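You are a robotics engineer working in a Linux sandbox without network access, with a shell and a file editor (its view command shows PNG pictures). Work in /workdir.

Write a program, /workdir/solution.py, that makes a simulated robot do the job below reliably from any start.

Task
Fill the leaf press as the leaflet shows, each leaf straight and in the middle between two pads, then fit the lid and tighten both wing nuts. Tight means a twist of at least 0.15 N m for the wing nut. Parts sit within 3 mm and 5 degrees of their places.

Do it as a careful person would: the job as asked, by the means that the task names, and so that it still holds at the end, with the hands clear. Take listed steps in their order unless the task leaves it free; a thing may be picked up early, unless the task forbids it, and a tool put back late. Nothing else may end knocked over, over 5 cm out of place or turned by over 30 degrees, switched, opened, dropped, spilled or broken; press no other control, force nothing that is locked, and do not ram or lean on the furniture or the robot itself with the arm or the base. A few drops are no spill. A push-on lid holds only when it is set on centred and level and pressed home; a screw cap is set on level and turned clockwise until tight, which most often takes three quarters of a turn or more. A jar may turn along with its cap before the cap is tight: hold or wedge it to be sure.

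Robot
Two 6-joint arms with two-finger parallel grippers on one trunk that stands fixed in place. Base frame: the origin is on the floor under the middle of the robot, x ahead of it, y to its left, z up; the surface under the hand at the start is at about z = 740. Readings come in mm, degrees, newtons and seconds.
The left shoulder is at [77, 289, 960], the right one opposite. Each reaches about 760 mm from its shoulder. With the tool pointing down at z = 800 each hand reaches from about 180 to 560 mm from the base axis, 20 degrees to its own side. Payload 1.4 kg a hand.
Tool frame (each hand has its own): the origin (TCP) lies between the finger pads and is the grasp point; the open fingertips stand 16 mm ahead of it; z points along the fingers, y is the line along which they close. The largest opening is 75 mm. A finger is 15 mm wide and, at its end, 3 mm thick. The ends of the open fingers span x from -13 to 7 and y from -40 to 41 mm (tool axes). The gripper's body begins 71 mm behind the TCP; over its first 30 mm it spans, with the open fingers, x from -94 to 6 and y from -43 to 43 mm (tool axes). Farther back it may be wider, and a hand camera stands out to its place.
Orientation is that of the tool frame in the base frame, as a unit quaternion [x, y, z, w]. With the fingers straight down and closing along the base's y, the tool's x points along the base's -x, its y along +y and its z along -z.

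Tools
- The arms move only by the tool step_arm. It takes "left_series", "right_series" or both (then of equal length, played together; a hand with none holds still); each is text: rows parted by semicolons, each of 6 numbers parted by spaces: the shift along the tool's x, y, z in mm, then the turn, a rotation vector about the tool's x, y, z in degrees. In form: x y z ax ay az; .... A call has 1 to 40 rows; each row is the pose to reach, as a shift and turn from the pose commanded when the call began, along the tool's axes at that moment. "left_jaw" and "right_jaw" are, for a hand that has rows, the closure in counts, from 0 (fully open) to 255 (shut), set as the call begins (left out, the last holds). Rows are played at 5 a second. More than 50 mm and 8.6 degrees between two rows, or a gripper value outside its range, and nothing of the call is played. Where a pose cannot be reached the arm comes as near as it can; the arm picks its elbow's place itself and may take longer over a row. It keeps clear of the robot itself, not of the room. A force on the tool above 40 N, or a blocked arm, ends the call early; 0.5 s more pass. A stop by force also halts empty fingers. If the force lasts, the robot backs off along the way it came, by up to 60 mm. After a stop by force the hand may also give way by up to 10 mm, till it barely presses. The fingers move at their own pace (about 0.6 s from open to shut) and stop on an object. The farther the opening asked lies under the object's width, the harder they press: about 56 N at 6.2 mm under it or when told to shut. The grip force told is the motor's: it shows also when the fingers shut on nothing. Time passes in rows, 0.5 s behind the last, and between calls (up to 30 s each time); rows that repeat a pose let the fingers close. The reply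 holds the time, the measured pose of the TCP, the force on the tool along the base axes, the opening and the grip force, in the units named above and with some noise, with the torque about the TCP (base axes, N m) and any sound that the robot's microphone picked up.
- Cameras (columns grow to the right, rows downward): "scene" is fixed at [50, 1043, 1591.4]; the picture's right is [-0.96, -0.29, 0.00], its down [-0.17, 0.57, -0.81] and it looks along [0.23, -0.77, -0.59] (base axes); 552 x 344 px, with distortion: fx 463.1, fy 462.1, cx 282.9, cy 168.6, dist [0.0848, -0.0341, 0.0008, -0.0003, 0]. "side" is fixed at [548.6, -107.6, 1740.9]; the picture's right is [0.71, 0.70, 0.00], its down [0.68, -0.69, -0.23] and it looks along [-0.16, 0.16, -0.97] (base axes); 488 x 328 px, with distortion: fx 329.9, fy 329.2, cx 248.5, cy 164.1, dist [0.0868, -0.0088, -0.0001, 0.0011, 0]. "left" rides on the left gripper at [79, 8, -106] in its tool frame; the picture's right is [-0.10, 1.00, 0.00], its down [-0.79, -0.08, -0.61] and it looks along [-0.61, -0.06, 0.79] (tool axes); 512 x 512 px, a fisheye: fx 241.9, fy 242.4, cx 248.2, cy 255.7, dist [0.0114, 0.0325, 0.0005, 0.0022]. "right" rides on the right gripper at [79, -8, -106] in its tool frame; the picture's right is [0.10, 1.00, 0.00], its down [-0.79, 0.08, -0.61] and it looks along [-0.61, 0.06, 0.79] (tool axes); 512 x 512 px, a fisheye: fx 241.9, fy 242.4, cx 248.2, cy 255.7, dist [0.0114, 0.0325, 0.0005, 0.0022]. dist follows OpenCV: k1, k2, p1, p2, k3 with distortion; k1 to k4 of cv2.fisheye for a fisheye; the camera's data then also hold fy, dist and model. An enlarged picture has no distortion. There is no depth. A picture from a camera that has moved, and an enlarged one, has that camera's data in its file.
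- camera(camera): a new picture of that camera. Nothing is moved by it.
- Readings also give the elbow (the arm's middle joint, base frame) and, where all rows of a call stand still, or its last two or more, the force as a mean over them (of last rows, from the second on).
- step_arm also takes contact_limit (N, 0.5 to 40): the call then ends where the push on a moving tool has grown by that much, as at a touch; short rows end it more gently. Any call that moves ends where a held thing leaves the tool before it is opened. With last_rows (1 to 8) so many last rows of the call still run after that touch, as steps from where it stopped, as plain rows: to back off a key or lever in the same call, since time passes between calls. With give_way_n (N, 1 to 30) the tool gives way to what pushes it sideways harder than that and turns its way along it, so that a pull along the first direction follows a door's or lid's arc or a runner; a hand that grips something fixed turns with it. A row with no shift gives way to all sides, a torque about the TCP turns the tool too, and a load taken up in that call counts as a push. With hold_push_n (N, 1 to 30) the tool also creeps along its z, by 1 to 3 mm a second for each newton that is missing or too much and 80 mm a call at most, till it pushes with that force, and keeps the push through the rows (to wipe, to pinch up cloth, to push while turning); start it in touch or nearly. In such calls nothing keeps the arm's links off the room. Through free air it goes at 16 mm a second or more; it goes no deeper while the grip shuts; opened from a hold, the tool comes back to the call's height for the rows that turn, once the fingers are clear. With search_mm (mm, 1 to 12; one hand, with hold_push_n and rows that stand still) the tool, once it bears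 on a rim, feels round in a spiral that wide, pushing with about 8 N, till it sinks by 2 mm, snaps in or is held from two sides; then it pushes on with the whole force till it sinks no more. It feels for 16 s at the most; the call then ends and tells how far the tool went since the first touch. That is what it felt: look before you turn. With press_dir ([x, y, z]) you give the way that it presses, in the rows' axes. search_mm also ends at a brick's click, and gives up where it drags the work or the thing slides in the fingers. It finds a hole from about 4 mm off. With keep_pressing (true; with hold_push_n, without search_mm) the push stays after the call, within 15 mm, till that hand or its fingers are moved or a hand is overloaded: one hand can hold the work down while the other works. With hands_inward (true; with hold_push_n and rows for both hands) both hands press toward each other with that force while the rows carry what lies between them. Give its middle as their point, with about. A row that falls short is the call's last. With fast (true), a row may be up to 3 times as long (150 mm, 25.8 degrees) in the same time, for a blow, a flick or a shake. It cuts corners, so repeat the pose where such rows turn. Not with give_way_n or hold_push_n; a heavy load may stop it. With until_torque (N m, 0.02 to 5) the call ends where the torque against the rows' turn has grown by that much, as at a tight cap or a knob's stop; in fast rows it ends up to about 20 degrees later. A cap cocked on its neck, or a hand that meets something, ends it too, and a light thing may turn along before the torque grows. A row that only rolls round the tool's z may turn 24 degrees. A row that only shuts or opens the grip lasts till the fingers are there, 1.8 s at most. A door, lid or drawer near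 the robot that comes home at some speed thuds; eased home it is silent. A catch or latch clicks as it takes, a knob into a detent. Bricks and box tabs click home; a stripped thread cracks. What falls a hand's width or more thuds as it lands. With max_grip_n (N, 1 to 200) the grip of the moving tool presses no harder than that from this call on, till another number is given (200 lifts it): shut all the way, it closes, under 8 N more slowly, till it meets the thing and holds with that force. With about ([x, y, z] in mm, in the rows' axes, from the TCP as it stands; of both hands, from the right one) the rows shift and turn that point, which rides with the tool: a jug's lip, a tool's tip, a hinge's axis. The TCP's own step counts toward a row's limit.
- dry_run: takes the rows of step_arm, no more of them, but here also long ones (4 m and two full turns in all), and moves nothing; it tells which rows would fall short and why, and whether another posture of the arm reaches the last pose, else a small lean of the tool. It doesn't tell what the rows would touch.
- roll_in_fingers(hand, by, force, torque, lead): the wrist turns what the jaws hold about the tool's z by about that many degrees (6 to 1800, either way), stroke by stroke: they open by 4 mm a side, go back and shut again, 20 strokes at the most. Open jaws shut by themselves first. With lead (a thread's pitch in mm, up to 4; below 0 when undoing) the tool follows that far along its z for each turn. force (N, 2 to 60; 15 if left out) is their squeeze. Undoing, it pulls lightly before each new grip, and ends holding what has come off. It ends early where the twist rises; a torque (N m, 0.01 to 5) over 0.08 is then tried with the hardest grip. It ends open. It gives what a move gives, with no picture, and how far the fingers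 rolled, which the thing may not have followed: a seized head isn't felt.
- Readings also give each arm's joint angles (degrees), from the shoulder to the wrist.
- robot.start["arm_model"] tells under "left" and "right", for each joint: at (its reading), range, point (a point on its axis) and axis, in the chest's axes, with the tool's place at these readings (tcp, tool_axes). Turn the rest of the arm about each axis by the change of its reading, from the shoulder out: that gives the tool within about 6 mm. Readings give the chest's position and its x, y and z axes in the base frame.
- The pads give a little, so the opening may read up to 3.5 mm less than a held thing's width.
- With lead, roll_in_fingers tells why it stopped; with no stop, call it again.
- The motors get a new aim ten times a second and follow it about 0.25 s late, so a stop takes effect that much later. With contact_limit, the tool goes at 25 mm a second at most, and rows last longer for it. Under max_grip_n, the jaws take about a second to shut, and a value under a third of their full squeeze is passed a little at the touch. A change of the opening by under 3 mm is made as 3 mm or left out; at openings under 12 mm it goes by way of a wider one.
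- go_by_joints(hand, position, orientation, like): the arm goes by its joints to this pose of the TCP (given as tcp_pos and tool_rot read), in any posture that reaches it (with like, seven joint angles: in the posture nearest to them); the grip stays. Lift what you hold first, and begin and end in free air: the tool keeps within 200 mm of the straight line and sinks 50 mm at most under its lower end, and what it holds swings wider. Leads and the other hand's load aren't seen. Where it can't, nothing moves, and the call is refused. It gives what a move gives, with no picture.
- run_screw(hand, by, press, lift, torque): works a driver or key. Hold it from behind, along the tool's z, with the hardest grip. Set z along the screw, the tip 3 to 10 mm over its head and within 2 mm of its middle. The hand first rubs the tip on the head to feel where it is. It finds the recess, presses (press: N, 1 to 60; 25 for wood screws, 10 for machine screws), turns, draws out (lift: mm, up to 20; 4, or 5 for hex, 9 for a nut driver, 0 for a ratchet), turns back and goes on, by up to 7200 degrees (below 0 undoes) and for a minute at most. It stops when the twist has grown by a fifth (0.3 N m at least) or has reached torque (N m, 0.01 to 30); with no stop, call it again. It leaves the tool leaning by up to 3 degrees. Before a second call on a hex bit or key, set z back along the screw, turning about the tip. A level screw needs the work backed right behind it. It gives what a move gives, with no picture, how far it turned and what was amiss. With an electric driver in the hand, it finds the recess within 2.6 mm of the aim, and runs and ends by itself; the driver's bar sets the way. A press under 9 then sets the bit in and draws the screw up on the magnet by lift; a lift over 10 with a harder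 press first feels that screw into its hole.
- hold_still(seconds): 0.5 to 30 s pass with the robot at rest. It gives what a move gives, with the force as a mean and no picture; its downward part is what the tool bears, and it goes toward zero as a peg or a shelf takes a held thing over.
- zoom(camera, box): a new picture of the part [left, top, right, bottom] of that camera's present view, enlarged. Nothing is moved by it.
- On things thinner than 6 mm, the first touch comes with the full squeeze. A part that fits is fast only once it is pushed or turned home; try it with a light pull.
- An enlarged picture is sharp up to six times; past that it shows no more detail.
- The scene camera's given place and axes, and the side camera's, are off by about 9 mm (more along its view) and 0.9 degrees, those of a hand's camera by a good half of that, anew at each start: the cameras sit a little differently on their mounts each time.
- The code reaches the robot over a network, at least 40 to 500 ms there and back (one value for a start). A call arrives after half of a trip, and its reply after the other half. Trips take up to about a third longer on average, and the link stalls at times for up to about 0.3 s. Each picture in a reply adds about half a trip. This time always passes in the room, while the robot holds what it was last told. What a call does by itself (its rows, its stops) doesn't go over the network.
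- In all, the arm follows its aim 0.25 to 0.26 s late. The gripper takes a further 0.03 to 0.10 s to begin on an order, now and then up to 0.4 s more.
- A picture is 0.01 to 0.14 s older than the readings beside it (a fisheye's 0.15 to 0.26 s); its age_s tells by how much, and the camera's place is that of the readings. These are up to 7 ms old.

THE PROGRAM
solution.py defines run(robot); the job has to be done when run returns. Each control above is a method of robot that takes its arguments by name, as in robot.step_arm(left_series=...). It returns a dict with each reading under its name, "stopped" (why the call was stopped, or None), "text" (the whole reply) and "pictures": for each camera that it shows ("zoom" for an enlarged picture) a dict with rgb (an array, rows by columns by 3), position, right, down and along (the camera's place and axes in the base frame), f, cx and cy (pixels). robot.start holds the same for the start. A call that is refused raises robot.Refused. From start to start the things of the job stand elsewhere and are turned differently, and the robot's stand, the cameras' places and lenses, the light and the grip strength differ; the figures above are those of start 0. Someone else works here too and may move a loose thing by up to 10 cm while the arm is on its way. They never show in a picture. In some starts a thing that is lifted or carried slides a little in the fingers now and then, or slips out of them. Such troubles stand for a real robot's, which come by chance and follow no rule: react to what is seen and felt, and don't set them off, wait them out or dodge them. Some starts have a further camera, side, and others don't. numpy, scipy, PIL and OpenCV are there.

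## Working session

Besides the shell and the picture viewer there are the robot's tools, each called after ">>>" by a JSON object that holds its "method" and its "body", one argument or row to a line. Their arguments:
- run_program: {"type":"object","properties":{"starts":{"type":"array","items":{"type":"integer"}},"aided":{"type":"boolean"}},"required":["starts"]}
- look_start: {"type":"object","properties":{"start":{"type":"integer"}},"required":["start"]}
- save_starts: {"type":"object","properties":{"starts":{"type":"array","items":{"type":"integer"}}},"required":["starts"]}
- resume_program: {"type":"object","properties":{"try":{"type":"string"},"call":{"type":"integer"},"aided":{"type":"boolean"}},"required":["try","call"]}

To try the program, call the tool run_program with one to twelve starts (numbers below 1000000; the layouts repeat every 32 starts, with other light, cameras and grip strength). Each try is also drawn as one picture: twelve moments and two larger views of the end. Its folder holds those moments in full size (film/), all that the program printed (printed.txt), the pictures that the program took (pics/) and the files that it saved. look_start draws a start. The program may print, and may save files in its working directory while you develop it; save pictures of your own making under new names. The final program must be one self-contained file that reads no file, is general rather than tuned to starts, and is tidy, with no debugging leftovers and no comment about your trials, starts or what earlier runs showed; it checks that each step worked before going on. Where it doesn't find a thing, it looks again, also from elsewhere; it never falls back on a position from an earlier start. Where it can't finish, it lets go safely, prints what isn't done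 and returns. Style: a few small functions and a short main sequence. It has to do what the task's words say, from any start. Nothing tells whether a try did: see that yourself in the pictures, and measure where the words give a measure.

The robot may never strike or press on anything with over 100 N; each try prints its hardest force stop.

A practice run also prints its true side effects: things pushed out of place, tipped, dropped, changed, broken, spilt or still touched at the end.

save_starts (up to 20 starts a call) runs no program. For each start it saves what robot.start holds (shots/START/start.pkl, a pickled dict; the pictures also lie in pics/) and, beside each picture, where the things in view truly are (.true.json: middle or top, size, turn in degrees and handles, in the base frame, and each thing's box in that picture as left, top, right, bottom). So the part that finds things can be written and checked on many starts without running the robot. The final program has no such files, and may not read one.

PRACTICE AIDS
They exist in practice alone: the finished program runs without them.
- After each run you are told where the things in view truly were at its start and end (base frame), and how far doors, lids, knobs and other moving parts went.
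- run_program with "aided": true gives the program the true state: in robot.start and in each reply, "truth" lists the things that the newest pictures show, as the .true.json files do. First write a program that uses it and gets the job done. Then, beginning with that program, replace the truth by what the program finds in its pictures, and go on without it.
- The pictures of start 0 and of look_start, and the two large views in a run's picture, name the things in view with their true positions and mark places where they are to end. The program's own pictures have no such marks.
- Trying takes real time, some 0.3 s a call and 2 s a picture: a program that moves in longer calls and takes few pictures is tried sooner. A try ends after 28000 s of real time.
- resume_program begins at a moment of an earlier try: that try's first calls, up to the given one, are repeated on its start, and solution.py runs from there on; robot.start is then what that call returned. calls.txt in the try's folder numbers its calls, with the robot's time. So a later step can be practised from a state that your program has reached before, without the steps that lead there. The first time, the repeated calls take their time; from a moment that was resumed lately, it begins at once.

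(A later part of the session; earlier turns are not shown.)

```bash
cd /workdir && cat src/c_vision.py
```

```text
# ---------------------------------------------------------------- pictures

class View:
    """A picture together with the best known pose of the camera that took it."""

    def __init__(self, picture, camera, blockers=()):
        self.lens, self.camera = picture, camera
        self.rgb = cv2.GaussianBlur(picture["rgb"].astype(np.float32), (0, 0), 0.7)
        self.size = np.array(self.rgb.shape[1::-1])
        self.blind = self.cover(blockers, grow=3)
        if picture.get("model") == "fisheye":
            self.blind |= cv2.dilate((self.rgb.max(-1) < 8).astype(np.uint8), np.ones((5, 5)))

    def pixels(self, points):
        X = carry(inv(self.camera), points)
        lens = self.lens
        if lens.get("model") == "fisheye":
            radius = np.hypot(X[..., 0], X[..., 1]) + 1e-9
            angle = np.minimum(np.arctan2(radius, X[..., 2]), 1.5)
            scale = angle * np.polyval([*lens["dist"][::-1], 1], angle ** 2) / radius
        else:
            scale = 1 / np.maximum(X[..., 2], 5)
        return X[..., :2] * scale[..., None] * [lens["f"], lens.get("fy", lens["f"])] + [lens["cx"], lens["cy"]]

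    def ground(self, uv, z):
        """The point at this height that a pixel of an enlarged picture shows."""
        ray = self.camera[:3, :3] @ np.r_[(uv - [self.lens["cx"], self.lens["cy"]]) / self.lens["f"], 1]
        return self.camera[:3, 3] + ray * (z - self.camera[2, 3]) / ray[2]

    def ring(self, points):
        """Those corners of a convex piece that make up its silhouette, in order."""
        X = carry(inv(self.camera), points)
        flat = X[:, :2] / np.maximum(X[:, 2:], 5)
        return cv2.convexHull(flat.astype(np.float32), returnPoints=False)[:, 0]

    def cover(self, pieces, grow=0):
        """The pixels that these convex pieces cover."""
        mask = np.zeros(self.rgb.shape[:2], np.uint8)
        for piece in pieces:
            outline = self.pixels(along_ring(piece[self.ring(piece)], 4)[0])
            cv2.fillPoly(mask, [np.round(np.clip(outline, -9999, 9999)).astype(np.int32)], 1)
        return cv2.dilate(mask, np.ones((2 * grow + 1, 2 * grow + 1))) if grow else mask

    def within(self, uv, margin=2):
        return np.all((uv >= margin) & (uv <= self.size - 1 - margin), axis=-1)

    def sees(self, uv):
        return self.within(uv) & (sample(self.blind, uv, cv2.INTER_NEAREST) == 0)

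    def mm_per_pixel(self, points):
        X = carry(inv(self.camera), points)
        return (norm(X, axis=-1) if self.lens.get("model") == "fisheye" else X[..., 2]) / self.lens["f"]


def sample(image, uv, mode=cv2.INTER_LINEAR):
    grid = np.atleast_3d(uv if uv.ndim == 3 else uv[None]).astype(np.float32)
    values = cv2.remap(image, grid, None, mode, borderMode=cv2.BORDER_REPLICATE)
    return values if uv.ndim == 3 else values[0]


def along_ring(corners, spacing, closed=True):
    """Evenly spaced points on a polygon, and its direction at each."""
    corners = np.r_[corners, corners[:1]] if closed else corners
    steps = np.diff(corners, axis=0)
    lengths = norm(steps, axis=1) + 1e-9
    ends = np.cumsum(lengths)
    count = max(12, int(ends[-1] / spacing))
    at = (np.arange(count) + 0.5) * ends[-1] / count
    side = np.searchsorted(ends, at)
    direction = steps[side] / lengths[side, None]
    return corners[side + 1] - direction * (ends[side] - at)[:, None], direction


def outline(view, shape, T):
    """Points on the shape's visible outline: place on the part, pixel, outward normal and kind."""
    posts = view.cover([carry(T, post) for post in shape.posts], grow=2)
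    solids = view.cover([carry(T, solid) for solid in shape.solids])
    found = []
    for kind, pieces in (("solid", shape.solids), ("loop", shape.loops), ("hole", shape.holes), ("post", shape.posts)):
        for piece in pieces:
            corners = piece[view.ring(carry(T, piece))] if kind in ("solid", "post") else piece
            points, direction = along_ring(corners, shape.spacing, closed=shape.material != "finger")
            uv = view.pixels(carry(T, points))
            tangent = view.pixels(carry(T, points + 0.1 * direction)) - uv
            area = cv2.contourArea(uv.astype(np.float32), oriented=True) * (-1 if kind == "hole" else 1)
            normal = np.sign(area) * tangent[:, ::-1] * [1, -1] / (norm(tangent, axis=1)[:, None] + 1e-9)
            keep = view.sees(uv)
            if kind != "post":
                keep &= sample(posts, uv, cv2.INTER_NEAREST) == 0
            if kind == "solid":
                keep &= sample(solids, uv + 2.5 * normal, cv2.INTER_NEAREST) == 0
            kinds = np.where((kind == "post") & (points[:, 2] > BOLT_TOP - 1), "tip", kind)
            found.append((points[keep], uv[keep], normal[keep], kinds[keep]))
    return [np.concatenate(column) for column in zip(*found)]


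def find_edges(view, ink, uv, normal, posts, reach):
    """How far along each normal the outline really lies, in pixels, and whether it shows at all.

    Without an ink any change of colour counts. Bare steel begins where the colour behind it first ends.
    """
    steps = np.arange(-np.ceil(reach) - 1.5, np.ceil(reach) + 1.6, 0.5)
    grid = uv[:, None] + steps[None, :, None] * normal[:, None]
    tint = sample(view.rgb, grid) @ np.array([[1.5, -1.5, 0], [0, 1, -1], [0.12, 0.12, 0.12]]).T
    if ink is None:
        drop = norm(tint[:, :-4] - tint[:, 4:], axis=2)
    else:
        profile = sample(ink, grid)
        change = np.minimum(norm(tint - tint[:, -1:], axis=2), 40)
        profile[posts] = np.maximum.accumulate(change[:, ::-1], axis=1)[posts, ::-1]
        drop = profile[:, :-4] - profile[:, 4:]
    steps = steps[2:-2]
    best = np.clip(np.argmax(drop * np.exp(-0.4 * (steps / reach) ** 2), axis=1), 1, len(steps) - 2)
    before, peak, after = (drop[np.arange(len(best)), best + i] for i in (-1, 0, 1))
    offset = steps[best] + np.clip(0.25 * (before - after) / np.minimum(before - 2 * peak + after, -1e-3), -0.5, 0.5)
    return offset, (peak > 6) & (peak >= np.maximum(before, after) - 1)


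class Fit:
    """A part's fitted pose, the share of its visible outline that matched, and that share by kind."""

    def __init__(self, pose, matched=(), kinds=(), firmness=None, roughness=1.0):
        self.pose, self.matched, self.kinds = pose, np.asarray(matched, bool), np.asarray(kinds)
        self.firmness, self.roughness = firmness, roughness
        self.score = self.matched.sum() / max(len(self.matched), 40)

    def share(self, kind):
        chosen = self.matched[self.kinds == kind] if len(self.kinds) else self.matched
        return chosen.sum() / max(len(chosen), 8)


def fit(view, shape, guess, spread, reach=6.0):
    """Moves the shape from the guess until its outline lies on the edges in the picture.

    spread tells how far the guess may be off, along and about the part's own axes.
    """
    ink = INKS[shape.material](*np.moveaxis(view.rgb, -1, 0)).astype(np.float32) if shape.material in INKS else None
    unshaded = np.minimum(ink, 35) if shape.material == "wood" else ink
    v, spread = np.zeros(6), np.array(spread, float)
    for search in np.maximum(np.r_[np.geomspace(max(reach, 1.0), 1.0, 6), 0.7, 0.7], 2 * shape.slop):
        points, uv, normal, kinds = outline(view, shape, guess @ from_six(v))
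        if len(points) < 15:
            return Fit(guess)
        scale = view.mm_per_pixel(carry(guess @ from_six(v), points))
        pixel = np.median(scale)
        edges = unshaded if search > 1.5 else ink
        offset, shows = find_edges(view, edges, uv, normal, np.isin(kinds, ("post", "tip")), max(search / pixel, 2))
        usable = shows & ((search < 3.6) | np.isin(kinds, ("solid", "loop")))
        target = uv + offset[:, None] * normal

        def misfit(v):
            return ((view.pixels(carry(guess @ from_six(v), points)) - target) * normal).sum(1) * scale

        noise = max(search / 5, 0.4 * pixel, shape.slop)
        for _ in range(4):
            error = misfit(v)
            slope = np.array([misfit(v + 0.01 * unit) - error for unit in np.eye(6)]).T / 0.01
            weight = usable / (1 + (error / noise) ** 2) / (1.5 * noise) ** 2
            firmness = slope.T @ (slope * weight[:, None])
            v -= np.linalg.solve(firmness + np.diag(spread ** -2), slope.T @ (weight * error) + v / spread ** 2)
    error = np.where(shows, abs(misfit(v)), 9)
    matched = error < max(0.6, 1.1 * pixel, shape.slop)
    return Fit(guess @ from_six(v), matched, kinds, firmness, np.minimum(error, 1).mean())


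def best_fit(view, shape, guesses, spread, reach=6.0, enough=0.93):
    """The best of the fits from several guesses; a good one ends the search."""
    best = Fit(guesses[0])
    for guess in guesses:
        best = max(best, fit(view, shape, guess, spread, reach), key=lambda found: found.score)
        if best.score >= enough:
            break
    return best


def fit_bolts(view, top, height, ends):
    """The pose of the press by its bare bolts, given the pose of the top layer, which has some play on them."""
    view.blind |= view.cover([carry(top, circle(x, HOLE_RADIUS + 0.8, height)) for x in ends])
    shape, guess = Shape("pad", posts=bolts(height, ends)), flattened(top, height * UP, TABLE + FEET + height)
    fits = [fit(view, shape, guess @ shift(x, y), (2, 2, 1.2, 0.2, 0.2, 0.7), reach=2.5)
            for x, y in ((0, 0), (-2, 0), (2, 0), (0, -2), (0, 2))]
    return max(fits, key=lambda found: found.share("tip") + found.score - 0.03 * apart(found.pose, guess))


def leaf_colour(view, shape, T):
    """The colour of the leaf that is seen at this pose."""
    r, g, _ = np.median(view.rgb[view.cover([carry(T, 0.7 * shape.points)]) > view.blind], axis=0)
    return "red" if r > 1.45 * g else "green" if r < 0.92 * g else "yellow"


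def nearby(T, distance, angle, roll=0.0):
    """T and some poses round it."""
    places = [(0, 0), (1, 0), (-1, 0), (0, 1), (0, -1), (1, 1), (-1, -1), (1, -1), (-1, 1)]
    poses = [T] + [T @ level(x * distance, y * distance, 0, yaw) for x, y in places for yaw in (-angle, angle)]
    return poses + ([T @ shift(z=z) @ turn(x=x) for z in (0, -8) for x in (-roll, roll)] if roll else [])


# ---------------------------------------------------------------- the table from above

CELL = 2.0
AREA = np.stack(np.meshgrid(np.arange(110, 820, CELL), np.arange(-480, 620, CELL), indexing="ij"), axis=-1)


def from_above(view, height):
    """The picture as a map of the plane at this height over the table, and where that map is valid."""
    points = np.dstack([AREA, np.full(AREA.shape[:2], TABLE + height)])
    uv = view.pixels(points)
    sight = points - view.camera[:3, 3]
    steep = -sight[..., 2] > 0.33 * norm(sight, axis=-1)
    return sample(view.rgb, uv), view.sees(uv) & steep


def stencil(corners, yaw, radius, grow=0):
    """A flat outline, turned by yaw, as a mask on the map's cells."""
    mask = np.zeros((2 * radius + 1, 2 * radius + 1), np.uint8)
    cells = carry(turn(z=yaw), corners)[:, 1::-1] / CELL + radius
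    cv2.fillPoly(mask, [np.round(cells * 16).astype(np.int32)], 1, shift=4)
    return (cv2.dilate(mask, disc(grow / CELL)) if grow else mask).astype(np.float32)


def disc(radius):
    size = 2 * int(round(radius)) + 1
    return cv2.getStructuringElement(cv2.MORPH_ELLIPSE, (size, size))


def spot_flat(view, kind, height, bleached=False):
    """Rough poses of the flat parts of a kind that lie about this high over the table, best first."""
    rgb, valid = from_above(view, height + kind.thickness)
    own = colour_mask(kind.shape.material, rgb) | (bleached & colour_mask("pad", rgb))
    table = colour_mask("table", rgb)
    inside = np.where(own, 1, np.where(table, -1, -0.3)).astype(np.float32) * valid
    outside = np.where(own, -1, np.where(table, 1, -0.1)).astype(np.float32) * valid
    radius = int((norm(kind.corners[:, :2], axis=1).max() + 20) / CELL)
    best, best_yaw = np.full(own.shape, -1, np.float32), np.zeros(own.shape)
    for yaw in np.arange(0, 180, 6):
        body = stencil(kind.corners, yaw, radius)
        rim = stencil(kind.corners, yaw, radius, 16) - stencil(kind.corners, yaw, radius, 6)
        filled = cv2.filter2D(inside, -1, body / body.sum(), borderType=cv2.BORDER_CONSTANT)
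        clear = cv2.filter2D(outside, -1, rim / rim.sum(), borderType=cv2.BORDER_CONSTANT)
        score = np.where((filled > 0.3) & (clear > (-0.2 if kind.is_leaf else 0.15)), 0.65 * filled + 0.35 * clear, -1)
        best_yaw[score > best] = yaw
        best = np.maximum(best, score)
    poses = []
    while len(poses) < 5 and best.max() > 0.35:
        cell = np.unravel_index(np.argmax(best), best.shape)
        poses.append(level(*AREA[cell], TABLE + height, best_yaw[cell]))
        best[covered(poses[-1], *abs(kind.corners[:, :2]).max(0) + 22)] = -1
    return poses


def spot_nuts(view, press):
    """Rough places of nuts that lie on the table."""
    view.blind |= view.cover([carry(press, box(HALF_LENGTH + 6, HALF_WIDTH, 0, BOLT_TOP + 22))], grow=2)
    rgb, valid = from_above(view, 7)
    table = colour_mask("table", rgb) | ~valid
    brass = cv2.morphologyEx((colour_mask("brass", rgb) & valid).astype(np.uint8), cv2.MORPH_CLOSE, disc(2))
    count, labels, stats, _ = cv2.connectedComponentsWithStats(brass)
    places = []
    for label in range(1, count):
        if 60 < stats[label, cv2.CC_STAT_AREA] * CELL ** 2 < 900:
            middle = AREA[labels == label].mean(0)
            distance = norm(AREA - middle, axis=-1)
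            if distance[labels == label].max() < 30 and table[(distance > 24) & (distance < 36)].mean() > 0.35:
                places.append(np.r_[middle, TABLE])
    return places


def brass_middle(view, place):
    """The pixel in the middle of what looks like brass near a place."""
    uv = view.pixels(place + 8 * UP)
    brass = colour_mask("brass", view.rgb) & ~colour_mask("wood", view.rgb) & (view.blind == 0)
    rows, columns = np.nonzero(cv2.morphologyEx(brass.astype(np.uint8), cv2.MORPH_OPEN, disc(2)))
    for radius in (42, 26, 26):
        near = np.hypot(columns - uv[0], rows - uv[1]) * view.mm_per_pixel(place) < radius
        if near.sum() >= 30:
            uv = np.array([columns[near].mean(), rows[near].mean()])
    return uv


def fit_nut(view, place, yaw=0.0):
    """The nut that stands or lies near this place, which is on the surface that bears it."""
    best = Fit(shift(*place))
    for uv in (brass_middle(view, place), view.pixels(place + 8 * UP)):
        for tilt, period in ((0, 180), (NUT_ON_SIDE, 360)):
            middle = carry(turn(x=tilt), [0, 0, 9])
            resting = shift(-middle[0], -middle[1], -lowest(turn(x=tilt), NUT.points)) @ turn(x=tilt)
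            x, y, _ = view.ground(uv, place[2] + middle[2] + resting[2, 3])
            guesses = [level(x, y, place[2], yaw + more) for more in range(0, period, 20)]
            found = best_fit(view, nut_shape(resting), guesses, [6, 6, 3, 1, 1, 20], reach=4, enough=0.97)
            found.pose = found.pose @ resting
            best = max(best, found, key=lambda found: found.score)
            if best.score > 0.9:
                return best
    return best


def cells_of(points):
    index = np.round((np.asarray(points)[..., :2] - AREA[0, 0]) / CELL).astype(int)
    return tuple(np.moveaxis(np.clip(index, 0, np.array(AREA.shape[:2]) - 1), -1, 0))


def covered(T, half_length, half_width):
    """The map's cells under a level rectangle."""
    return (abs((AREA - T[:2, 3]) @ T[:2, :2]) < [half_length, half_width]).all(-1)


class Chart:
    """A map that tells where the table is bare, apart from the press."""

    def __init__(self):
        self.bare = np.zeros(AREA.shape[:2], bool)
        self.steepness = np.zeros(AREA.shape[:2])

    def update(self, view, press):
        rgb, valid = from_above(view, 10)
        points = np.dstack([AREA, np.full(valid.shape, TABLE + 10)])
        sight = view.camera[:3, 3] - points
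        steepness = sight[..., 2] / norm(sight, axis=-1)
        behind_press = sample(view.cover([carry(press, box(HALF_LENGTH + 6, HALF_WIDTH + 6, 0, BOLT_TOP + 6))], grow=2),
                              view.pixels(points), cv2.INTER_NEAREST) > 0
        steepness[behind_press] = 0.1
        fresh = valid & (steepness > np.minimum(self.steepness, 0.9))
        self.bare[fresh] = (colour_mask("table", rgb) | behind_press)[fresh]
        self.steepness[fresh] = steepness[fresh]

    def taken(self):
        return cv2.morphologyEx((~self.bare).astype(np.uint8), cv2.MORPH_OPEN, np.ones((2, 2)))

    def places(self, half_length, half_width, yaws, press=None):
        """Rows of x, y and yaw for a part of this size, with its distance to the nearest thing or table edge."""
        taken = self.taken() | (press is not None and covered(press, HALF_LENGTH, HALF_WIDTH))
        room = cv2.distanceTransform(1 - taken, cv2.DIST_L2, 5) * CELL
        body = np.array(list(product(np.linspace(-1, 1, 11) * half_length, np.linspace(-1, 1, 5) * half_width, [0])))
        middles, rows = AREA[::5, ::5].reshape(-1, 2), []
        for yaw in yaws:
            least = room[cells_of(middles[:, None] + carry(turn(z=yaw), body)[:, :2])].min(1)
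            rows.append(np.c_[middles, np.full(len(middles), yaw), least][least > 11])
        return np.vstack(rows)

    def heights(self, press=None):
        """How high the hand's body has to stay over each cell. What is large and at the back may rise steeply."""
        large = cv2.morphologyEx(self.taken(), cv2.MORPH_OPEN, disc(20))
        run = np.cumprod(large[::-1], axis=0)[::-1]
        heights = 18 * self.taken() + 1.6 * np.cumsum(run, axis=0) * CELL * (run.sum(0) * CELL < 300)
        if press is not None:
            heights[covered(press, HALF_LENGTH, HALF_WIDTH)] = BOLT_TOP + 12
        return TABLE + 3 + cv2.dilate(heights.astype(np.float32), disc(6))
```

```bash
cd /workdir && cat src/d_arm.py src/e_cell.py
```

```text
# ---------------------------------------------------------------- arms

JOINTS = [0, 1, 3, 4, 5, 6]
OPEN = 75.0
DOWN = np.diag([-1.0, 1.0, -1.0, 1.0])
CRUISE = TABLE + 105
PLAY = 0.15
"""Half the backlash of the first joint."""
ERROR_SPREAD = np.r_[1.5, 2, 2, 3, 3, 4, np.tile([1.5, 1, 1, 1, 1, 0.3], 2), 1, 1, 1, 0.05, 1, 1, 1, 0.6, 0.6, 0.3]
"""How large an arm's errors may be: each joint's offset, slope and bend, three sags, backlash, the hand's pose."""
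ELBOW = 28.0, 156.0
"""The arm cannot be steered with a straighter elbow, and meets its own foot with a more bent one."""
MARGINS = np.array([3.0, 3.0, 5.0, 3.0, 3.0, 3.0])
STAND_FRONT, STAND_TOP = 172.0, 872.0
"""How near the hand may come to the stand that bears the arms."""
GIVE = np.array([0.14, 0.33, 0.29, 0.23, 0.2, 0.16])
"""How far each joint trails its command through friction."""


def pointing(yaw=0.0, tilt=0.0, lean=0.0):
    """A hand that points down, tilted about its closing line and leaning across it."""
    return turn(z=yaw) @ turn(x=lean) @ turn(y=-tilt) @ DOWN


def hand_at(x, y, z, yaw=0.0, tilt=0.0):
    return shift(x, y, z) @ pointing(yaw, tilt)


def tips_at(x, y, z, yaw=0.0, tilt=0.0):
    """A hand whose fingertips are over x, y and reach down to z."""
    return hand_at(x, y, z + 5.75 * abs(np.sin(np.radians(tilt))), yaw, tilt) @ shift(z=-TIP)


class Arm:
    """One arm. All poses that go in and out are true ones, as far as its calibration knows."""

    def __init__(self, robot, side):
        self.robot, self.side, self.sign = robot, side, 1 if side == "left" else -1
        start, model = robot.start, robot.start["arm_model"][side]
        chest = frame(start["chest position"], start["chest axes"])
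        self.rest = np.array(model["at"])[JOINTS]
        self.limits = np.array(model["range"])[JOINTS].T
        self.limits[:, 2] = ELBOW
        self.pivots = carry(chest, np.array(model["point"])[JOINTS])
        axes = np.array(model["axis"])[JOINTS] @ chest[:3, :3].T
        self.axes = axes / norm(axes, axis=1)[:, None]
        self.rest_pose = chest @ frame(model["tcp"], model["tool_axes"])
        self.errors = np.zeros(len(ERROR_SPREAD))
        self.holding, self.source, self.slack, self.q = [], None, 0.0, self.rest
        self.note(start)
        self.aim, self.way = self.q, np.zeros(6)
        self.lens = start["pictures"][side]
        camera = frame(self.lens["position"], [self.lens[key] for key in ("right", "down", "along")])
        self.mount = inv(self.chain(self.q)[0]) @ camera

    # ------------------------------------------------------------ kinematics

    def chain(self, q):
        """The tool's nominal pose at these joint angles, and the joints' pivots and axes."""
        T, pivots, axes = np.eye(4), [], []
        for pivot, axis, angle in zip(self.pivots, self.axes, q - self.rest):
            pivots.append(T[:3, :3] @ pivot + T[:3, 3])
            axes.append(T[:3, :3] @ axis)
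            step = turn(*(axis * angle))
            step[:3, 3] = pivot - step[:3, :3] @ pivot
            T = T @ step
        return T @ self.rest_pose, np.array(pivots), np.array(axes)

    def error_terms(self, q, slack):
        """How much each entry of the error vector adds to each joint angle."""
        T, pivots, axes = self.chain(q)
        lever = (np.cross(carry(T, PALM.mean(0)) - pivots, -UP) * axes).sum(1) / 300
        away = np.radians(q - [30, 45, 75, 55, 90, 0])
        sag, play = np.diag(lever)[:, 1:4], np.eye(6)[:, :1] * slack / PLAY
        return np.c_[np.eye(6), np.diag(np.sin(away)), np.diag(1 - np.cos(away)), sag, play]

    def joint_errors(self, q, slack):
        return self.error_terms(q, slack) @ self.errors[:-6] + np.eye(6)[0] * slack

    def true_pose(self, q, slack=0.0):
        return self.chain(q + self.joint_errors(q, slack))[0] @ from_six(self.errors[-6:])

    def nominal_joints(self, T, q, limits=(-360, 360)):
        """Joint angles near q that bring the nominal tool to T, and how far it then misses."""
        last = np.inf
        for _ in range(25):
            now, pivots, axes = self.chain(q)
            miss = np.r_[T[:3, 3] - now[:3, 3], 3 * now[:3, :3] @ to_six(inv(now) @ T)[3:]]
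            if norm(miss) < 0.02 or abs(last - norm(miss)) < 0.05:
                break
            last = norm(miss)
            slope = np.c_[np.radians(np.cross(axes, now[:3, 3] - pivots)), 3 * axes].T
            step = np.linalg.solve(slope.T @ slope + 0.01 * np.eye(6), slope.T @ miss)
            q = np.clip(q + step * min(1, 40 / abs(step).max()), *limits)
        return q, norm(miss)

    def solve(self, T, near=None, room=0.4, slack=0.0):
        """The joint angles that truly reach T with some room to their limits and to the stand, or None."""
        limits = self.limits + room * np.array([MARGINS, -MARGINS])
        T = T @ inv(from_six(self.errors[-6:]))
        q = self.first_guess(T) if near is None else near
        for _ in range(2):
            errors = self.joint_errors(q, slack)
            q, miss = self.nominal_joints(T, q + errors, limits + errors)
            q = q - errors
            if miss > 0.5:
                return None
        x, _, z = carry(self.chain(q)[0], np.r_[HULL, fingertips(OPEN)]).T
        return q if (np.maximum(x - STAND_FRONT, z - STAND_TOP) > 6 * room).all() else None

    def first_guess(self, T):
        """A posture that faces T and has the wrist rolled about right."""
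        facing = carry(self.rest_pose, PALM.mean(0))
        swing = wrap(self.bearing(carry(T, PALM.mean(0))) - self.bearing(facing))
        q = np.r_[self.rest[0] + swing * self.axes[0, 2], 45, 80, 45, 90, self.rest[5]]
        now, _, axes = self.chain(q)
        roll = wrap(np.degrees(np.arctan2(T[1, 1], T[0, 1]) - np.arctan2(now[1, 1], now[0, 1])))
        q[5] = wrap(q[5] + roll * np.sign(axes[5, 2]))
        return q

    def bearing(self, point):
        """The direction in which a point lies from the arm's foot."""
        return np.degrees(np.arctan2(*(point[:2] - self.pivots[0, :2])[::-1]))

    def distance(self, point):
        return norm(point[:2] - self.pivots[0, :2])

    # ------------------------------------------------------------ moving

    def note(self, reply, path=()):
        """Takes this arm's readings from a reply."""
        side = self.side
        reading = shift(*reply[side + "_tcp_pos"])
        reading[:3, :3] = Rotation.from_quat(reply[side + "_tool_rot"]).as_matrix()
        q = self.nominal_joints(reading, np.array(reply[side + "_joint angles"])[JOINTS])[0]
        for step in np.diff([self.q[0], *(posture[0] for posture in path if abs(posture[0] - q[0]) > 0.6), q[0]]):
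            self.slack = np.clip(self.slack - step, -PLAY, PLAY)
        self.q, self.reply = q, reply
        self.width = reply[side + "_gripper_width"]
        self.force = np.array(reply[side + "_ft_force"])
        self.moment = np.array(reply[side + "_moment"])

    @property
    def pose(self):
        return self.true_pose(self.q, self.slack)

    def rows(self, postures):
        """Rows for step_arm that lead each joint by as much as it trails."""
        origin, anchor, row, rows = inv(self.chain(self.aim + GIVE * self.way)[0]), self.aim, np.zeros(6), []
        for q in postures:
            moves = abs(q - anchor) > 0.06
            self.way, anchor = np.where(moves, np.sign(q - anchor), self.way), np.where(moves, q, anchor)
            before, row = row, to_six(origin @ self.chain(q + GIVE * self.way)[0])
            if norm(row[3:] - before[3:]) > 180:
                row[3:] *= 1 - 360 / norm(row[3:])
            rows.append(" ".join(f"{x:.2f}" for x in row))
        self.aim = postures[-1]
        return ";".join(rows)

    def step(self, path, **options):
        """One call of step_arm. Returns how far the hand is then off its aim."""
        try:
            self.note(self.robot.step_arm(**{self.side + "_series": self.rows(path)}, **options), path)
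        except self.robot.Refused as refusal:
            self.aim = self.q
            raise Trouble(f"a move was refused: {refusal}") from refusal
        return norm(to_six(inv(self.chain(self.aim)[0]) @ self.chain(self.q)[0]) * [1, 1, 1, 2, 2, 2])

    def play(self, postures, width=None, **options):
        """Runs through these joint postures, five a second, and waits for the arm. Returns why it stopped, or None."""
        if width is not None and not self.holding:
            options[self.side + "_jaw"] = int(round(255 * (1 - np.clip(width / OPEN, 0, 1))))
        for first in range(0, len(postures), 40):
            behind = self.step(postures[first:first + 40], **options)
            for _ in range(3):
                if behind > 7 and not self.reply["stopped"]:
                    before, behind = behind, self.step([self.aim] * 3)
                    if before - behind < 1:
                        break
            if self.reply["stopped"] or behind > 30:
                self.aim = self.q
                return self.reply["stopped"] or "the arm fell short"
        return None

    def run(self, postures, width=None):
        """The same for a move that nothing should stop."""
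        stopped = self.play(postures, width)
        if stopped:
            raise Trouble(f"the {self.side} arm was stopped: {stopped}")

    def swing(self, start, goal, step=35.0):
        """Postures from one to another, evenly spaced in the joints."""
        probes = [self.chain(start + (goal - start) * share)[0] for share in np.linspace(0, 1, 9)]
        moves = np.array([to_six(inv(a) @ b) for a, b in zip(probes, probes[1:])])
        count = int(8 * max(norm(moves[:, :3], axis=1).max() / step, norm(moves[:, 3:], axis=1).max() / 7.3)) + 1
        return [start + (goal - start) * (i + 1) / count for i in range(count)]

    def line(self, start, T, step=12.0):
        """Postures along a straight line to T, or None where some of it is out of reach."""
        q, begin = start, self.true_pose(start, self.slack)
        move = to_six(inv(begin) @ T)
        count = int(max(norm(move[:3]) / step, norm(move[3:]) / 7)) + 1
        postures = []
        for i in range(count):
            q = self.solve(between(begin, T, (i + 1) / count), q, slack=self.slack)
            if q is None:
                return None
            postures.append(q)
        return postures

    def slide(self, T, step=12.0, width=None, **options):
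        """Moves along a straight line from where the hand is. Returns why it stopped, or None."""
        self.aim = self.q
        postures = self.line(self.q, T, step)
        if postures is None:
            raise Trouble(f"the {self.side} hand cannot reach its aim")
        return self.play(postures + postures[-1:], width, **options)

    def settle(self, T, within=0.8, tries=5):
        """Comes down to T in free air, again and again from the same side, until the hand is there."""
        goal = self.solve(T, self.q, slack=-PLAY)
        above = None if goal is None else self.solve(shift(z=5) @ T, goal, room=0.1, slack=-PLAY)
        if above is None:
            raise Trouble(f"the {self.side} hand cannot reach its aim")
        run_up = np.r_[-0.45, (np.sign(above - goal) * np.maximum(abs(above - goal), 0.45))[1:]]
        approach = [goal + run_up * share for share in (1, 0.7, 0.45, 0.27, 0.14, 0.05, 0, 0)]
        for attempt in range(tries):
            self.aim = self.q if attempt == 0 else (self.aim + self.q) / 2
            self.run(self.swing(self.q, approach[0], step=12) + approach)
            self.slack = -PLAY
            if norm(to_six(inv(T) @ self.pose) * [1, 1, 0.6, 0.4, 0.4, 1]) < within:
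                break

    def travel(self, T, width=None, height=CRUISE):
        """Goes to T by way of a height at which it clears everything on the table."""
        goal = self.solve(T)
        if goal is None:
            raise Trouble(f"the {self.side} hand cannot reach its aim")
        self.aim = self.q
        rise, drop = self.climb(self.pose, self.q, height, bend=35), self.climb(T, goal, height, bend=35)
        self.run(rise)
        self.run(self.swing(self.aim, (drop or [goal])[-1]) + drop[-2::-1] + [goal, goal], width)

    def climb(self, T, q, height, step=20.0, room=0.7, bend=0.0):
        """Postures that lift the hand from T to a height.

        At the end of its reach it draws back as it rises, and after the first step also to keep the elbow bent.
        """
        postures = []
        inward = self.pivots[0, :2] - T[:2, 3]
        while T[2, 3] < height - 1:
            rise = min(step, height - T[2, 3])
            ways = (shift(*(back * rise * inward / norm(inward)), rise) @ T for back in (0, 0.25, 0.5, 1))
            best = None
            for raised in ways:
                higher = self.solve(raised, q, room)
                if higher is not None:
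                    best = raised, higher
                    if not postures or higher[2] > min(bend, q[2]):
                        break
            if best is None:
                break
            T, q = best
            postures.append(q)
        return postures

    def rise(self, height, width=None):
        """Lifts the hand by so much, as straight as its reach allows. The fingers get a head start."""
        self.aim = self.q
        postures = self.climb(self.pose, self.q, self.pose[2, 3] + height, step=8.0)
        self.run(postures if width is None else [self.q] + postures, width)

    def over(self, T, height):
        """The pose that the hand has when it has risen from T by so much."""
        q = self.solve(T)
        if q is None:
            raise Trouble(f"the {self.side} hand cannot reach its aim")
        return self.true_pose(([q] + self.climb(T, q, T[2, 3] + height, room=1.05))[-1])

    def reaches(self, *poses, room=1.25):
        q = None
        for T in poses:
            q = self.solve(T, q, room)
            if q is None:
                return False
        return True

    def can_grasp(self, T, spare=7):
        """Whether the hand reaches T with a little to spare, as a closer look may show the thing farther out."""
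        return self.reaches(T, shift(*level(0, 0, 0, self.bearing(T[:3, 3]))[:2, 0] * spare, 10) @ T)

    def grip(self, force):
        """Shuts the fingers and waits until they hold."""
        self.play([self.aim] * (4 if force > 8 else 14), 0, max_grip_n=force)

    def take(self, force, load):
        """Grips a thing, given as points in the tool frame, and notes where it came from."""
        self.grip(force)
        self.holding, self.source = [load], self.pose

    def release(self, width=OPEN):
        self.holding, self.source = [], None
        self.play([self.aim] * 3, width)

    def let_fall(self, width, height):
        """Lets go and rises in one move, since the fingers' motion shakes the arm and would let it sink."""
        self.holding, self.source = [], None
        self.rise(height, width)

    # ------------------------------------------------------------ the hand's camera
< truncated lines 312-322 >
...er)
            if self.reaches(T):
                return self.travel(T, OPEN)
        raise Trouble(f"the {self.side} hand cannot get near enough to look")

    def look(self):
        picture = self.robot.camera(camera=self.side)["pictures"][self.side]
        return View(picture, self.pose @ self.mount, self.blockers())

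    def look_closely(self, points, margin=10.0, blockers=()):
        """An enlarged picture that shows these points."""
        wide = View(self.lens, self.pose @ self.mount)
        uv = wide.pixels(points)
        room = margin / wide.mm_per_pixel(points)[:, None]
        low, high = np.maximum((uv - room).min(0), 30), np.minimum((uv + room).max(0), wide.size - 30)
        middle, half = (low + high) / 2, np.maximum((high - low) / 2, 42)
        corners = np.clip(np.r_[middle - half, middle + half], 0, wide.size.min())
        picture = self.robot.zoom(camera=self.side, box=[int(x) for x in corners])["pictures"]["zoom"]
        return View(picture, self.pose @ self.mount, [*self.blockers(), *blockers])

    def find_fingers(self):
        """Where the fingers show up, against where they should."""
        shape = Shape("finger", loops=[finger_outline(self.width, sign) for sign in (-1, 1)])
        view = View(self.look_closely(carry(self.pose, shape.points), margin=14).lens, self.mount)
        guesses = [shift(x, y) for x in (0, -6, 6) for y in (0, -8, 8)]
        return best_fit(view, shape, guesses, [8, 8, 8, 0.3, 0.3, 0.3], enough=1)

    def measure_load(self, shape, guess, spread=(8, 3, 5, 4, 10, 4), view=None):
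        """The pose of the held part in the hand, from a new picture unless one is given."""
        T = self.pose @ guess
        view = view or self.look_closely(carry(T, shape.points), margin=14)
        view = View(view.lens, self.pose @ self.mount, self.blockers()[:3])
        guesses = [T @ shift(x, 0, z) @ turn(y=pitch) for pitch, z, x in product((0, -8, 8), (0, -5), (0, -7, 7))]
        fits = best_fit(view, shape, [T], spread, reach=1.2), best_fit(view, shape, guesses, spread, reach=5)
        found = max(fits, key=lambda found: found.score + 0.4 * found.share("hole"))
        if found.score < 0.7:
            raise Trouble(f"the {self.side} hand does not hold the part as it should")
        held = inv(self.pose) @ found.pose
        self.holding = [carry(held, shape.points)]
        return held


class Calibration:
    """Works out both arms' errors from all sightings of parts that lie level at a known height."""

    NOISE = np.diag([0.3, 0.3, 0.5, 0.3, 0.25, 0.1]) ** 2

    def __init__(self, arms):
        self.arms, self.marks, self.sightings = arms, [], []

    def new_mark(self, pose):
        self.marks.append(pose)
        return len(self.marks) - 1

    def add(self, arm, mark, found):
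        """Takes in one sighting of a mark and returns the level pose that it gives."""
        weight = np.linalg.cholesky(inv(4 * inv(found.firmness + 1e-3 * np.eye(6)) + self.NOISE)).T
        seen = inv(arm.pose) @ found.pose
        self.sightings.append((arm, arm.q, arm.slack, mark, seen, weight))
        for _ in range(3):
            self.improve()
        off = to_six(inv(self.marks[mark]) @ arm.pose @ seen)
        free = [0, 1, 2, 5]
        x, y, z, yaw = np.linalg.lstsq(np.r_[weight[:, free], [[0, 0, 1, 0]]], np.r_[weight @ off, 0], rcond=None)[0]
        return self.marks[mark] @ level(x, y, z, yaw)

    def improve(self):
        """One step of robust least squares over the errors and the marks' places."""
        count = len(ERROR_SPREAD)
        stiffness = np.r_[np.tile(ERROR_SPREAD ** -2, 2), np.full(3 * len(self.marks), 1e-4)]
        normal = np.diag(stiffness)
        pull = -stiffness * np.r_[self.arms[0].errors, self.arms[1].errors, np.zeros(3 * len(self.marks))]
        for arm, q, slack, mark, seen, weight in self.sightings:
            hand, pivots, axes = arm.chain(q + arm.joint_errors(q, slack))
            part, back = hand @ from_six(arm.errors[-6:]) @ seen, self.marks[mark][:3, :3].T
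            pivots, axes = np.r_[pivots, [hand[:3, 3]] * 3], np.r_[axes, hand[:3, :3].T]
            turns = np.r_[back @ np.radians(np.cross(axes, part[:3, 3] - pivots)).T, back @ axes.T]
            shifts = np.r_[back @ hand[:3, :3], np.zeros((3, 3))]
            slope = np.zeros((6, len(pull)))
            first = self.arms.index(arm) * count
            slope[:, first:first + count] = np.c_[turns[:, :6] @ arm.error_terms(q, slack), shifts, turns[:, 6:]]
            slope[[0, 1, 5], 2 * count + 3 * mark + np.arange(3)] = -1
            slope, misfit = weight @ slope, weight @ to_six(inv(self.marks[mark]) @ part)
            trust = 1 / np.sqrt(1 + misfit @ misfit / 25)
            normal += trust * slope.T @ slope
            pull -= trust * slope.T @ misfit
        step = np.linalg.solve(normal, pull)
        for arm, change in zip(self.arms, step[:2 * count].reshape(2, -1)):
            arm.errors = arm.errors + change
        self.marks = [T @ level(x, y, 0, yaw) for T, (x, y, yaw) in zip(self.marks, step[2 * count:].reshape(-1, 3))]


# ---------------------------------------------------------------- the workplace

LOOKOUTS = [(390, 350), (570, 340), (390, 120), (570, 120), (390, -110), (570, -120), (400, -300)]
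"""Places to look at; together their pictures cover what the hands can reach."""
CALIBRATION_VIEWS = [(0, 10), (-80, 0), (40, 25), (80, 0), (-40, 20), (0, 35)]
ROUGHLY = (20, 20, 12, 10, 8, 10)


class Cell:
    """Both arms and what is known of the table and the press."""

    def __init__(self, robot):
        self.arms = self.left, self.right = Arm(robot, "left"), Arm(robot, "right")
        self.calibration, self.chart = Calibration(self.arms), Chart()
        self.press, self.lid, self.layers, self.leaf_flip, self.nuts = None, None, [], 0, {}
        self.parked, self.steadying, self.misses, self.lost = set(), None, 0, None

    @property
    def filling(self):
        """How high the next layer will lie over the underside of the press."""
        return BOARD + sum(kind.thickness for kind in self.layers)

    @property
    def stack(self):
        """The height of the top layer that is as large as the press."""
        return self.filling - (LEAF if self.layers and self.layers[-1].is_leaf else 0)

    def other(self, arm):
        return self.right if arm is self.left else self.left

    def park(self, arm):
        if arm not in self.parked:
            self.let_go(arm)
            arm.travel(hand_at(290, arm.sign * 400, 930, arm.sign * 15), OPEN)
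            self.parked.add(arm)

    def use(self, arm):
        """Gives the table to one arm."""
        self.park(self.other(arm))
        self.let_go(arm)
        self.parked.discard(arm)
        return arm

    def let_go(self, arm):
        if arm is self.steadying:
            self.steadying = None
            arm.release()
            arm.slide(shift(z=35) @ arm.pose @ shift(z=-45))

    def by_distance(self, point):
        return sorted(self.arms, key=lambda arm: arm.distance(point))

    def nearest_arm(self, point):
        return self.by_distance(point)[0]

    def lookouts(self, side):
        """Wide pictures from one place after another, beginning on the given side."""
        for x, y in sorted(LOOKOUTS, key=lambda place: round(abs(place[1] - 110 - 230 * side) / 100)):
            arm = self.use(self.nearest_arm(np.array([x, y])))
            arm.face(np.array([x, y, TABLE]), 200)
            view = arm.look()
            if self.press is not None:
                self.chart.update(view, self.press)
            yield arm, view

    def survey(self):
        self.chart = Chart()
        for _ in self.lookouts(side=1):
            pass

    # ------------------------------------------------------------ finding parts

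    def sight(self, arm, kind, guess, margin=16, known=False):
        """Looks closely at a flat part. Returns its pose, or None if it is not there.

        Unless the part is known to be there, its holes or its colour have to tell that it is the right one.
        """
        view = arm.look_closely(carry(guess, kind.shape.points), margin)
        if kind.is_leaf:
            ways = guess, guess @ shift(8) @ turn(z=180)
            fits = [best_fit(view, kind.shape, nearby(T, 5, 4), ROUGHLY) for T in ways]
            found = max(fits, key=lambda found: found.score - found.roughness)
            right = found.score > 0.75 and leaf_colour(view, kind.shape, found.pose) == kind.shape.material
        else:
            found = best_fit(view, kind.shape, nearby(guess, 8, 4, roll=15), ROUGHLY, reach=8)
            right = found.score > 0.75 and (known or found.share("hole") > 0.3) and not self.is_other(kind, found.pose)
        if not right:
            return None
        return found.pose if tilt_of(found.pose) > 4.5 else flattened(found.pose)

    def locate(self, kind, hint=None):
        """Finds a loose part of this kind, where it was last or else anywhere; of several it takes the nearest."""
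        for arm, guess, margin in self.candidates(kind, hint):
            pose = self.sight(arm, kind, guess, margin)
            if pose is not None:
                return shift(z=max(TABLE - lowest(pose, kind.corners * [1, 1, 0]), 0)) @ pose
        raise Trouble(f"no loose {kind.name} is to be seen")

    def candidates(self, kind, hint):
        """Places where such a part may lie, each with the arm whose camera is on it and a margin for the doubt."""
        if hint is not None:
            arm = self.use(self.nearest_arm(hint[:3, 3]))
            arm.face(hint[:3, 3], 130)
            yield arm, hint, 30
            view = arm.look()
            guesses = [T for height in (REST - 4, 35, 52) for T in self.spot(view, kind, height)]
            yield from ((arm, T, 16) for T in sorted(guesses, key=lambda T: apart(T, hint)) if apart(T, hint) < 130)
        for height, bleached in ((REST - 4, False), (35, False), (REST - 4, True)):
            for arm, view in self.lookouts(kind.side):
                for guess in sorted(self.spot(view, kind, height, bleached), key=lambda T: T[0, 3]):
                    yield arm, guess, 16

    def spot(self, view, kind, height, bleached=False):
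        guesses = spot_flat(view, kind, height, bleached)
        return [T for T in guesses if height > REST or kind.is_leaf or apart(T, self.press) > 30]

    def is_other(self, kind, pose):
        """Whether what looks like a loose pad or lid at this pose is in fact the press, or the lid instead of a pad."""
        off = to_six(inv(self.press) @ pose)
        stacked = norm(off[:2]) < 15 and off[2] < self.stack - 1 and tilt_of(pose) < 5
        return stacked or kind is BLOTTER and self.lid is not None and apart(pose, self.lid) < 25

    # ------------------------------------------------------------ the press

    def fit_stack(self, arm, margin=14, hidden=()):
        """A close picture of where the press is thought to be, and the fit of its outline."""
        shape = top_shape(self.stack)
        blockers = [*hidden, *(self.steadying.blockers() if self.steadying not in (None, arm) else [])]
        view = arm.look_closely(carry(self.press, np.vstack([shape.points, *bolts(BOARD)])), margin, blockers)
        found = best_fit(view, shape, nearby(self.press, 9, 4), (15, 15, 8, 3, 3, 8), reach=8, enough=0.88)
        if self.layers and (abs(found.pose[2, 3] - TABLE - FEET) > 12 or tilt_of(found.pose) > 6):
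            found = Fit(self.press)
        return view, found

    def sight_press(self, arm, mark=None, margin=14):
        """Measures the press where it is thought to be. Returns the picture, or None if it is not there."""
        view, found = self.fit_stack(arm, margin)
        if found.score < 0.7:
            return None
        top, bare = found.pose, [x for x in ENDS if x not in self.nuts]
        if self.layers:
            found = fit_bolts(view, top, self.stack, bare) if bare else Fit(top)
        if max(found.share("post"), found.share("tip")) < 0.5 or self.layers and found.share("tip") < 0.5:
            if self.layers != LAYERS:
                return None
            self.press = flattened(top, FULL * UP, TABLE + FEET + FULL)
            return view
        if mark is None:
            mark = self.calibration.new_mark(flattened(found.pose, height=TABLE + FEET))
        self.press = self.calibration.add(arm, mark, found)
        view.camera = arm.pose @ arm.mount
        return view

    def find_press(self):
        """Searches the table for the press."""
        top = BLOTTER if top_shape(self.stack).material == "pad" else LID
        known = self.press
        for bleached in (False, True):
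            for arm, view in self.lookouts(BASE.side):
                for guess in spot_flat(view, top, FEET + self.stack - top.thickness, bleached):
                    self.press = flattened(guess, height=TABLE + FEET)
                    if known is not None and abs(wrap(yaw_of(guess) - yaw_of(known))) > 90:
                        self.press = self.press @ turn(z=180)
                    if self.sight_press(arm, margin=22) is not None:
                        return
                    self.press = known
        raise Trouble("the press is not to be seen")

    def check_press(self, arm):
        """Measures the press afresh from above; searches for it if it has been moved."""
        for _ in range(3):
            self.use(arm).face(self.press[:3, 3] + self.stack * UP, 95)
            view = self.sight_press(arm)
            if view is not None:
                return view
            self.find_press()
        raise Trouble("the press cannot be measured")

    # ------------------------------------------------------------ calibration

    def align_camera(self, arm):
        """Finds out how the hand's camera really sits, from where it sees the fingers."""
        fits = []
        for x, y in ((400, 130), (420, 20), (400, 260), (480, 130)):
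            self.use(arm).face(np.array([x, arm.sign * y, TABLE]), 150)
            fits.append(arm.find_fingers())
            if len(fits) > 1 and max(found.score for found in fits) > 0.93:
                break
        arm.mount = inv(max(fits, key=lambda found: found.score).pose) @ arm.mount

    def calibrate(self, views):
        """Learns both arms' errors from seeing the press in several postures."""
        mark = self.calibration.new_mark(flattened(self.press, height=TABLE + FEET))
        for arm in sorted(self.arms, key=lambda arm: arm in self.parked):
            for yaw, tilt in CALIBRATION_VIEWS[:views]:
                self.use(arm).face(self.press[:3, 3], 115, yaw, tilt)
                if self.sight_press(arm, mark, margin=28) is None:
                    self.find_press()
                    mark = len(self.calibration.marks) - 1


def clears(hand, heights):
    """Whether the hand's body stays off everything on the table."""
    points = carry(hand, HULL)
    return (points[:, 2] > heights[cells_of(points)]).all()
```

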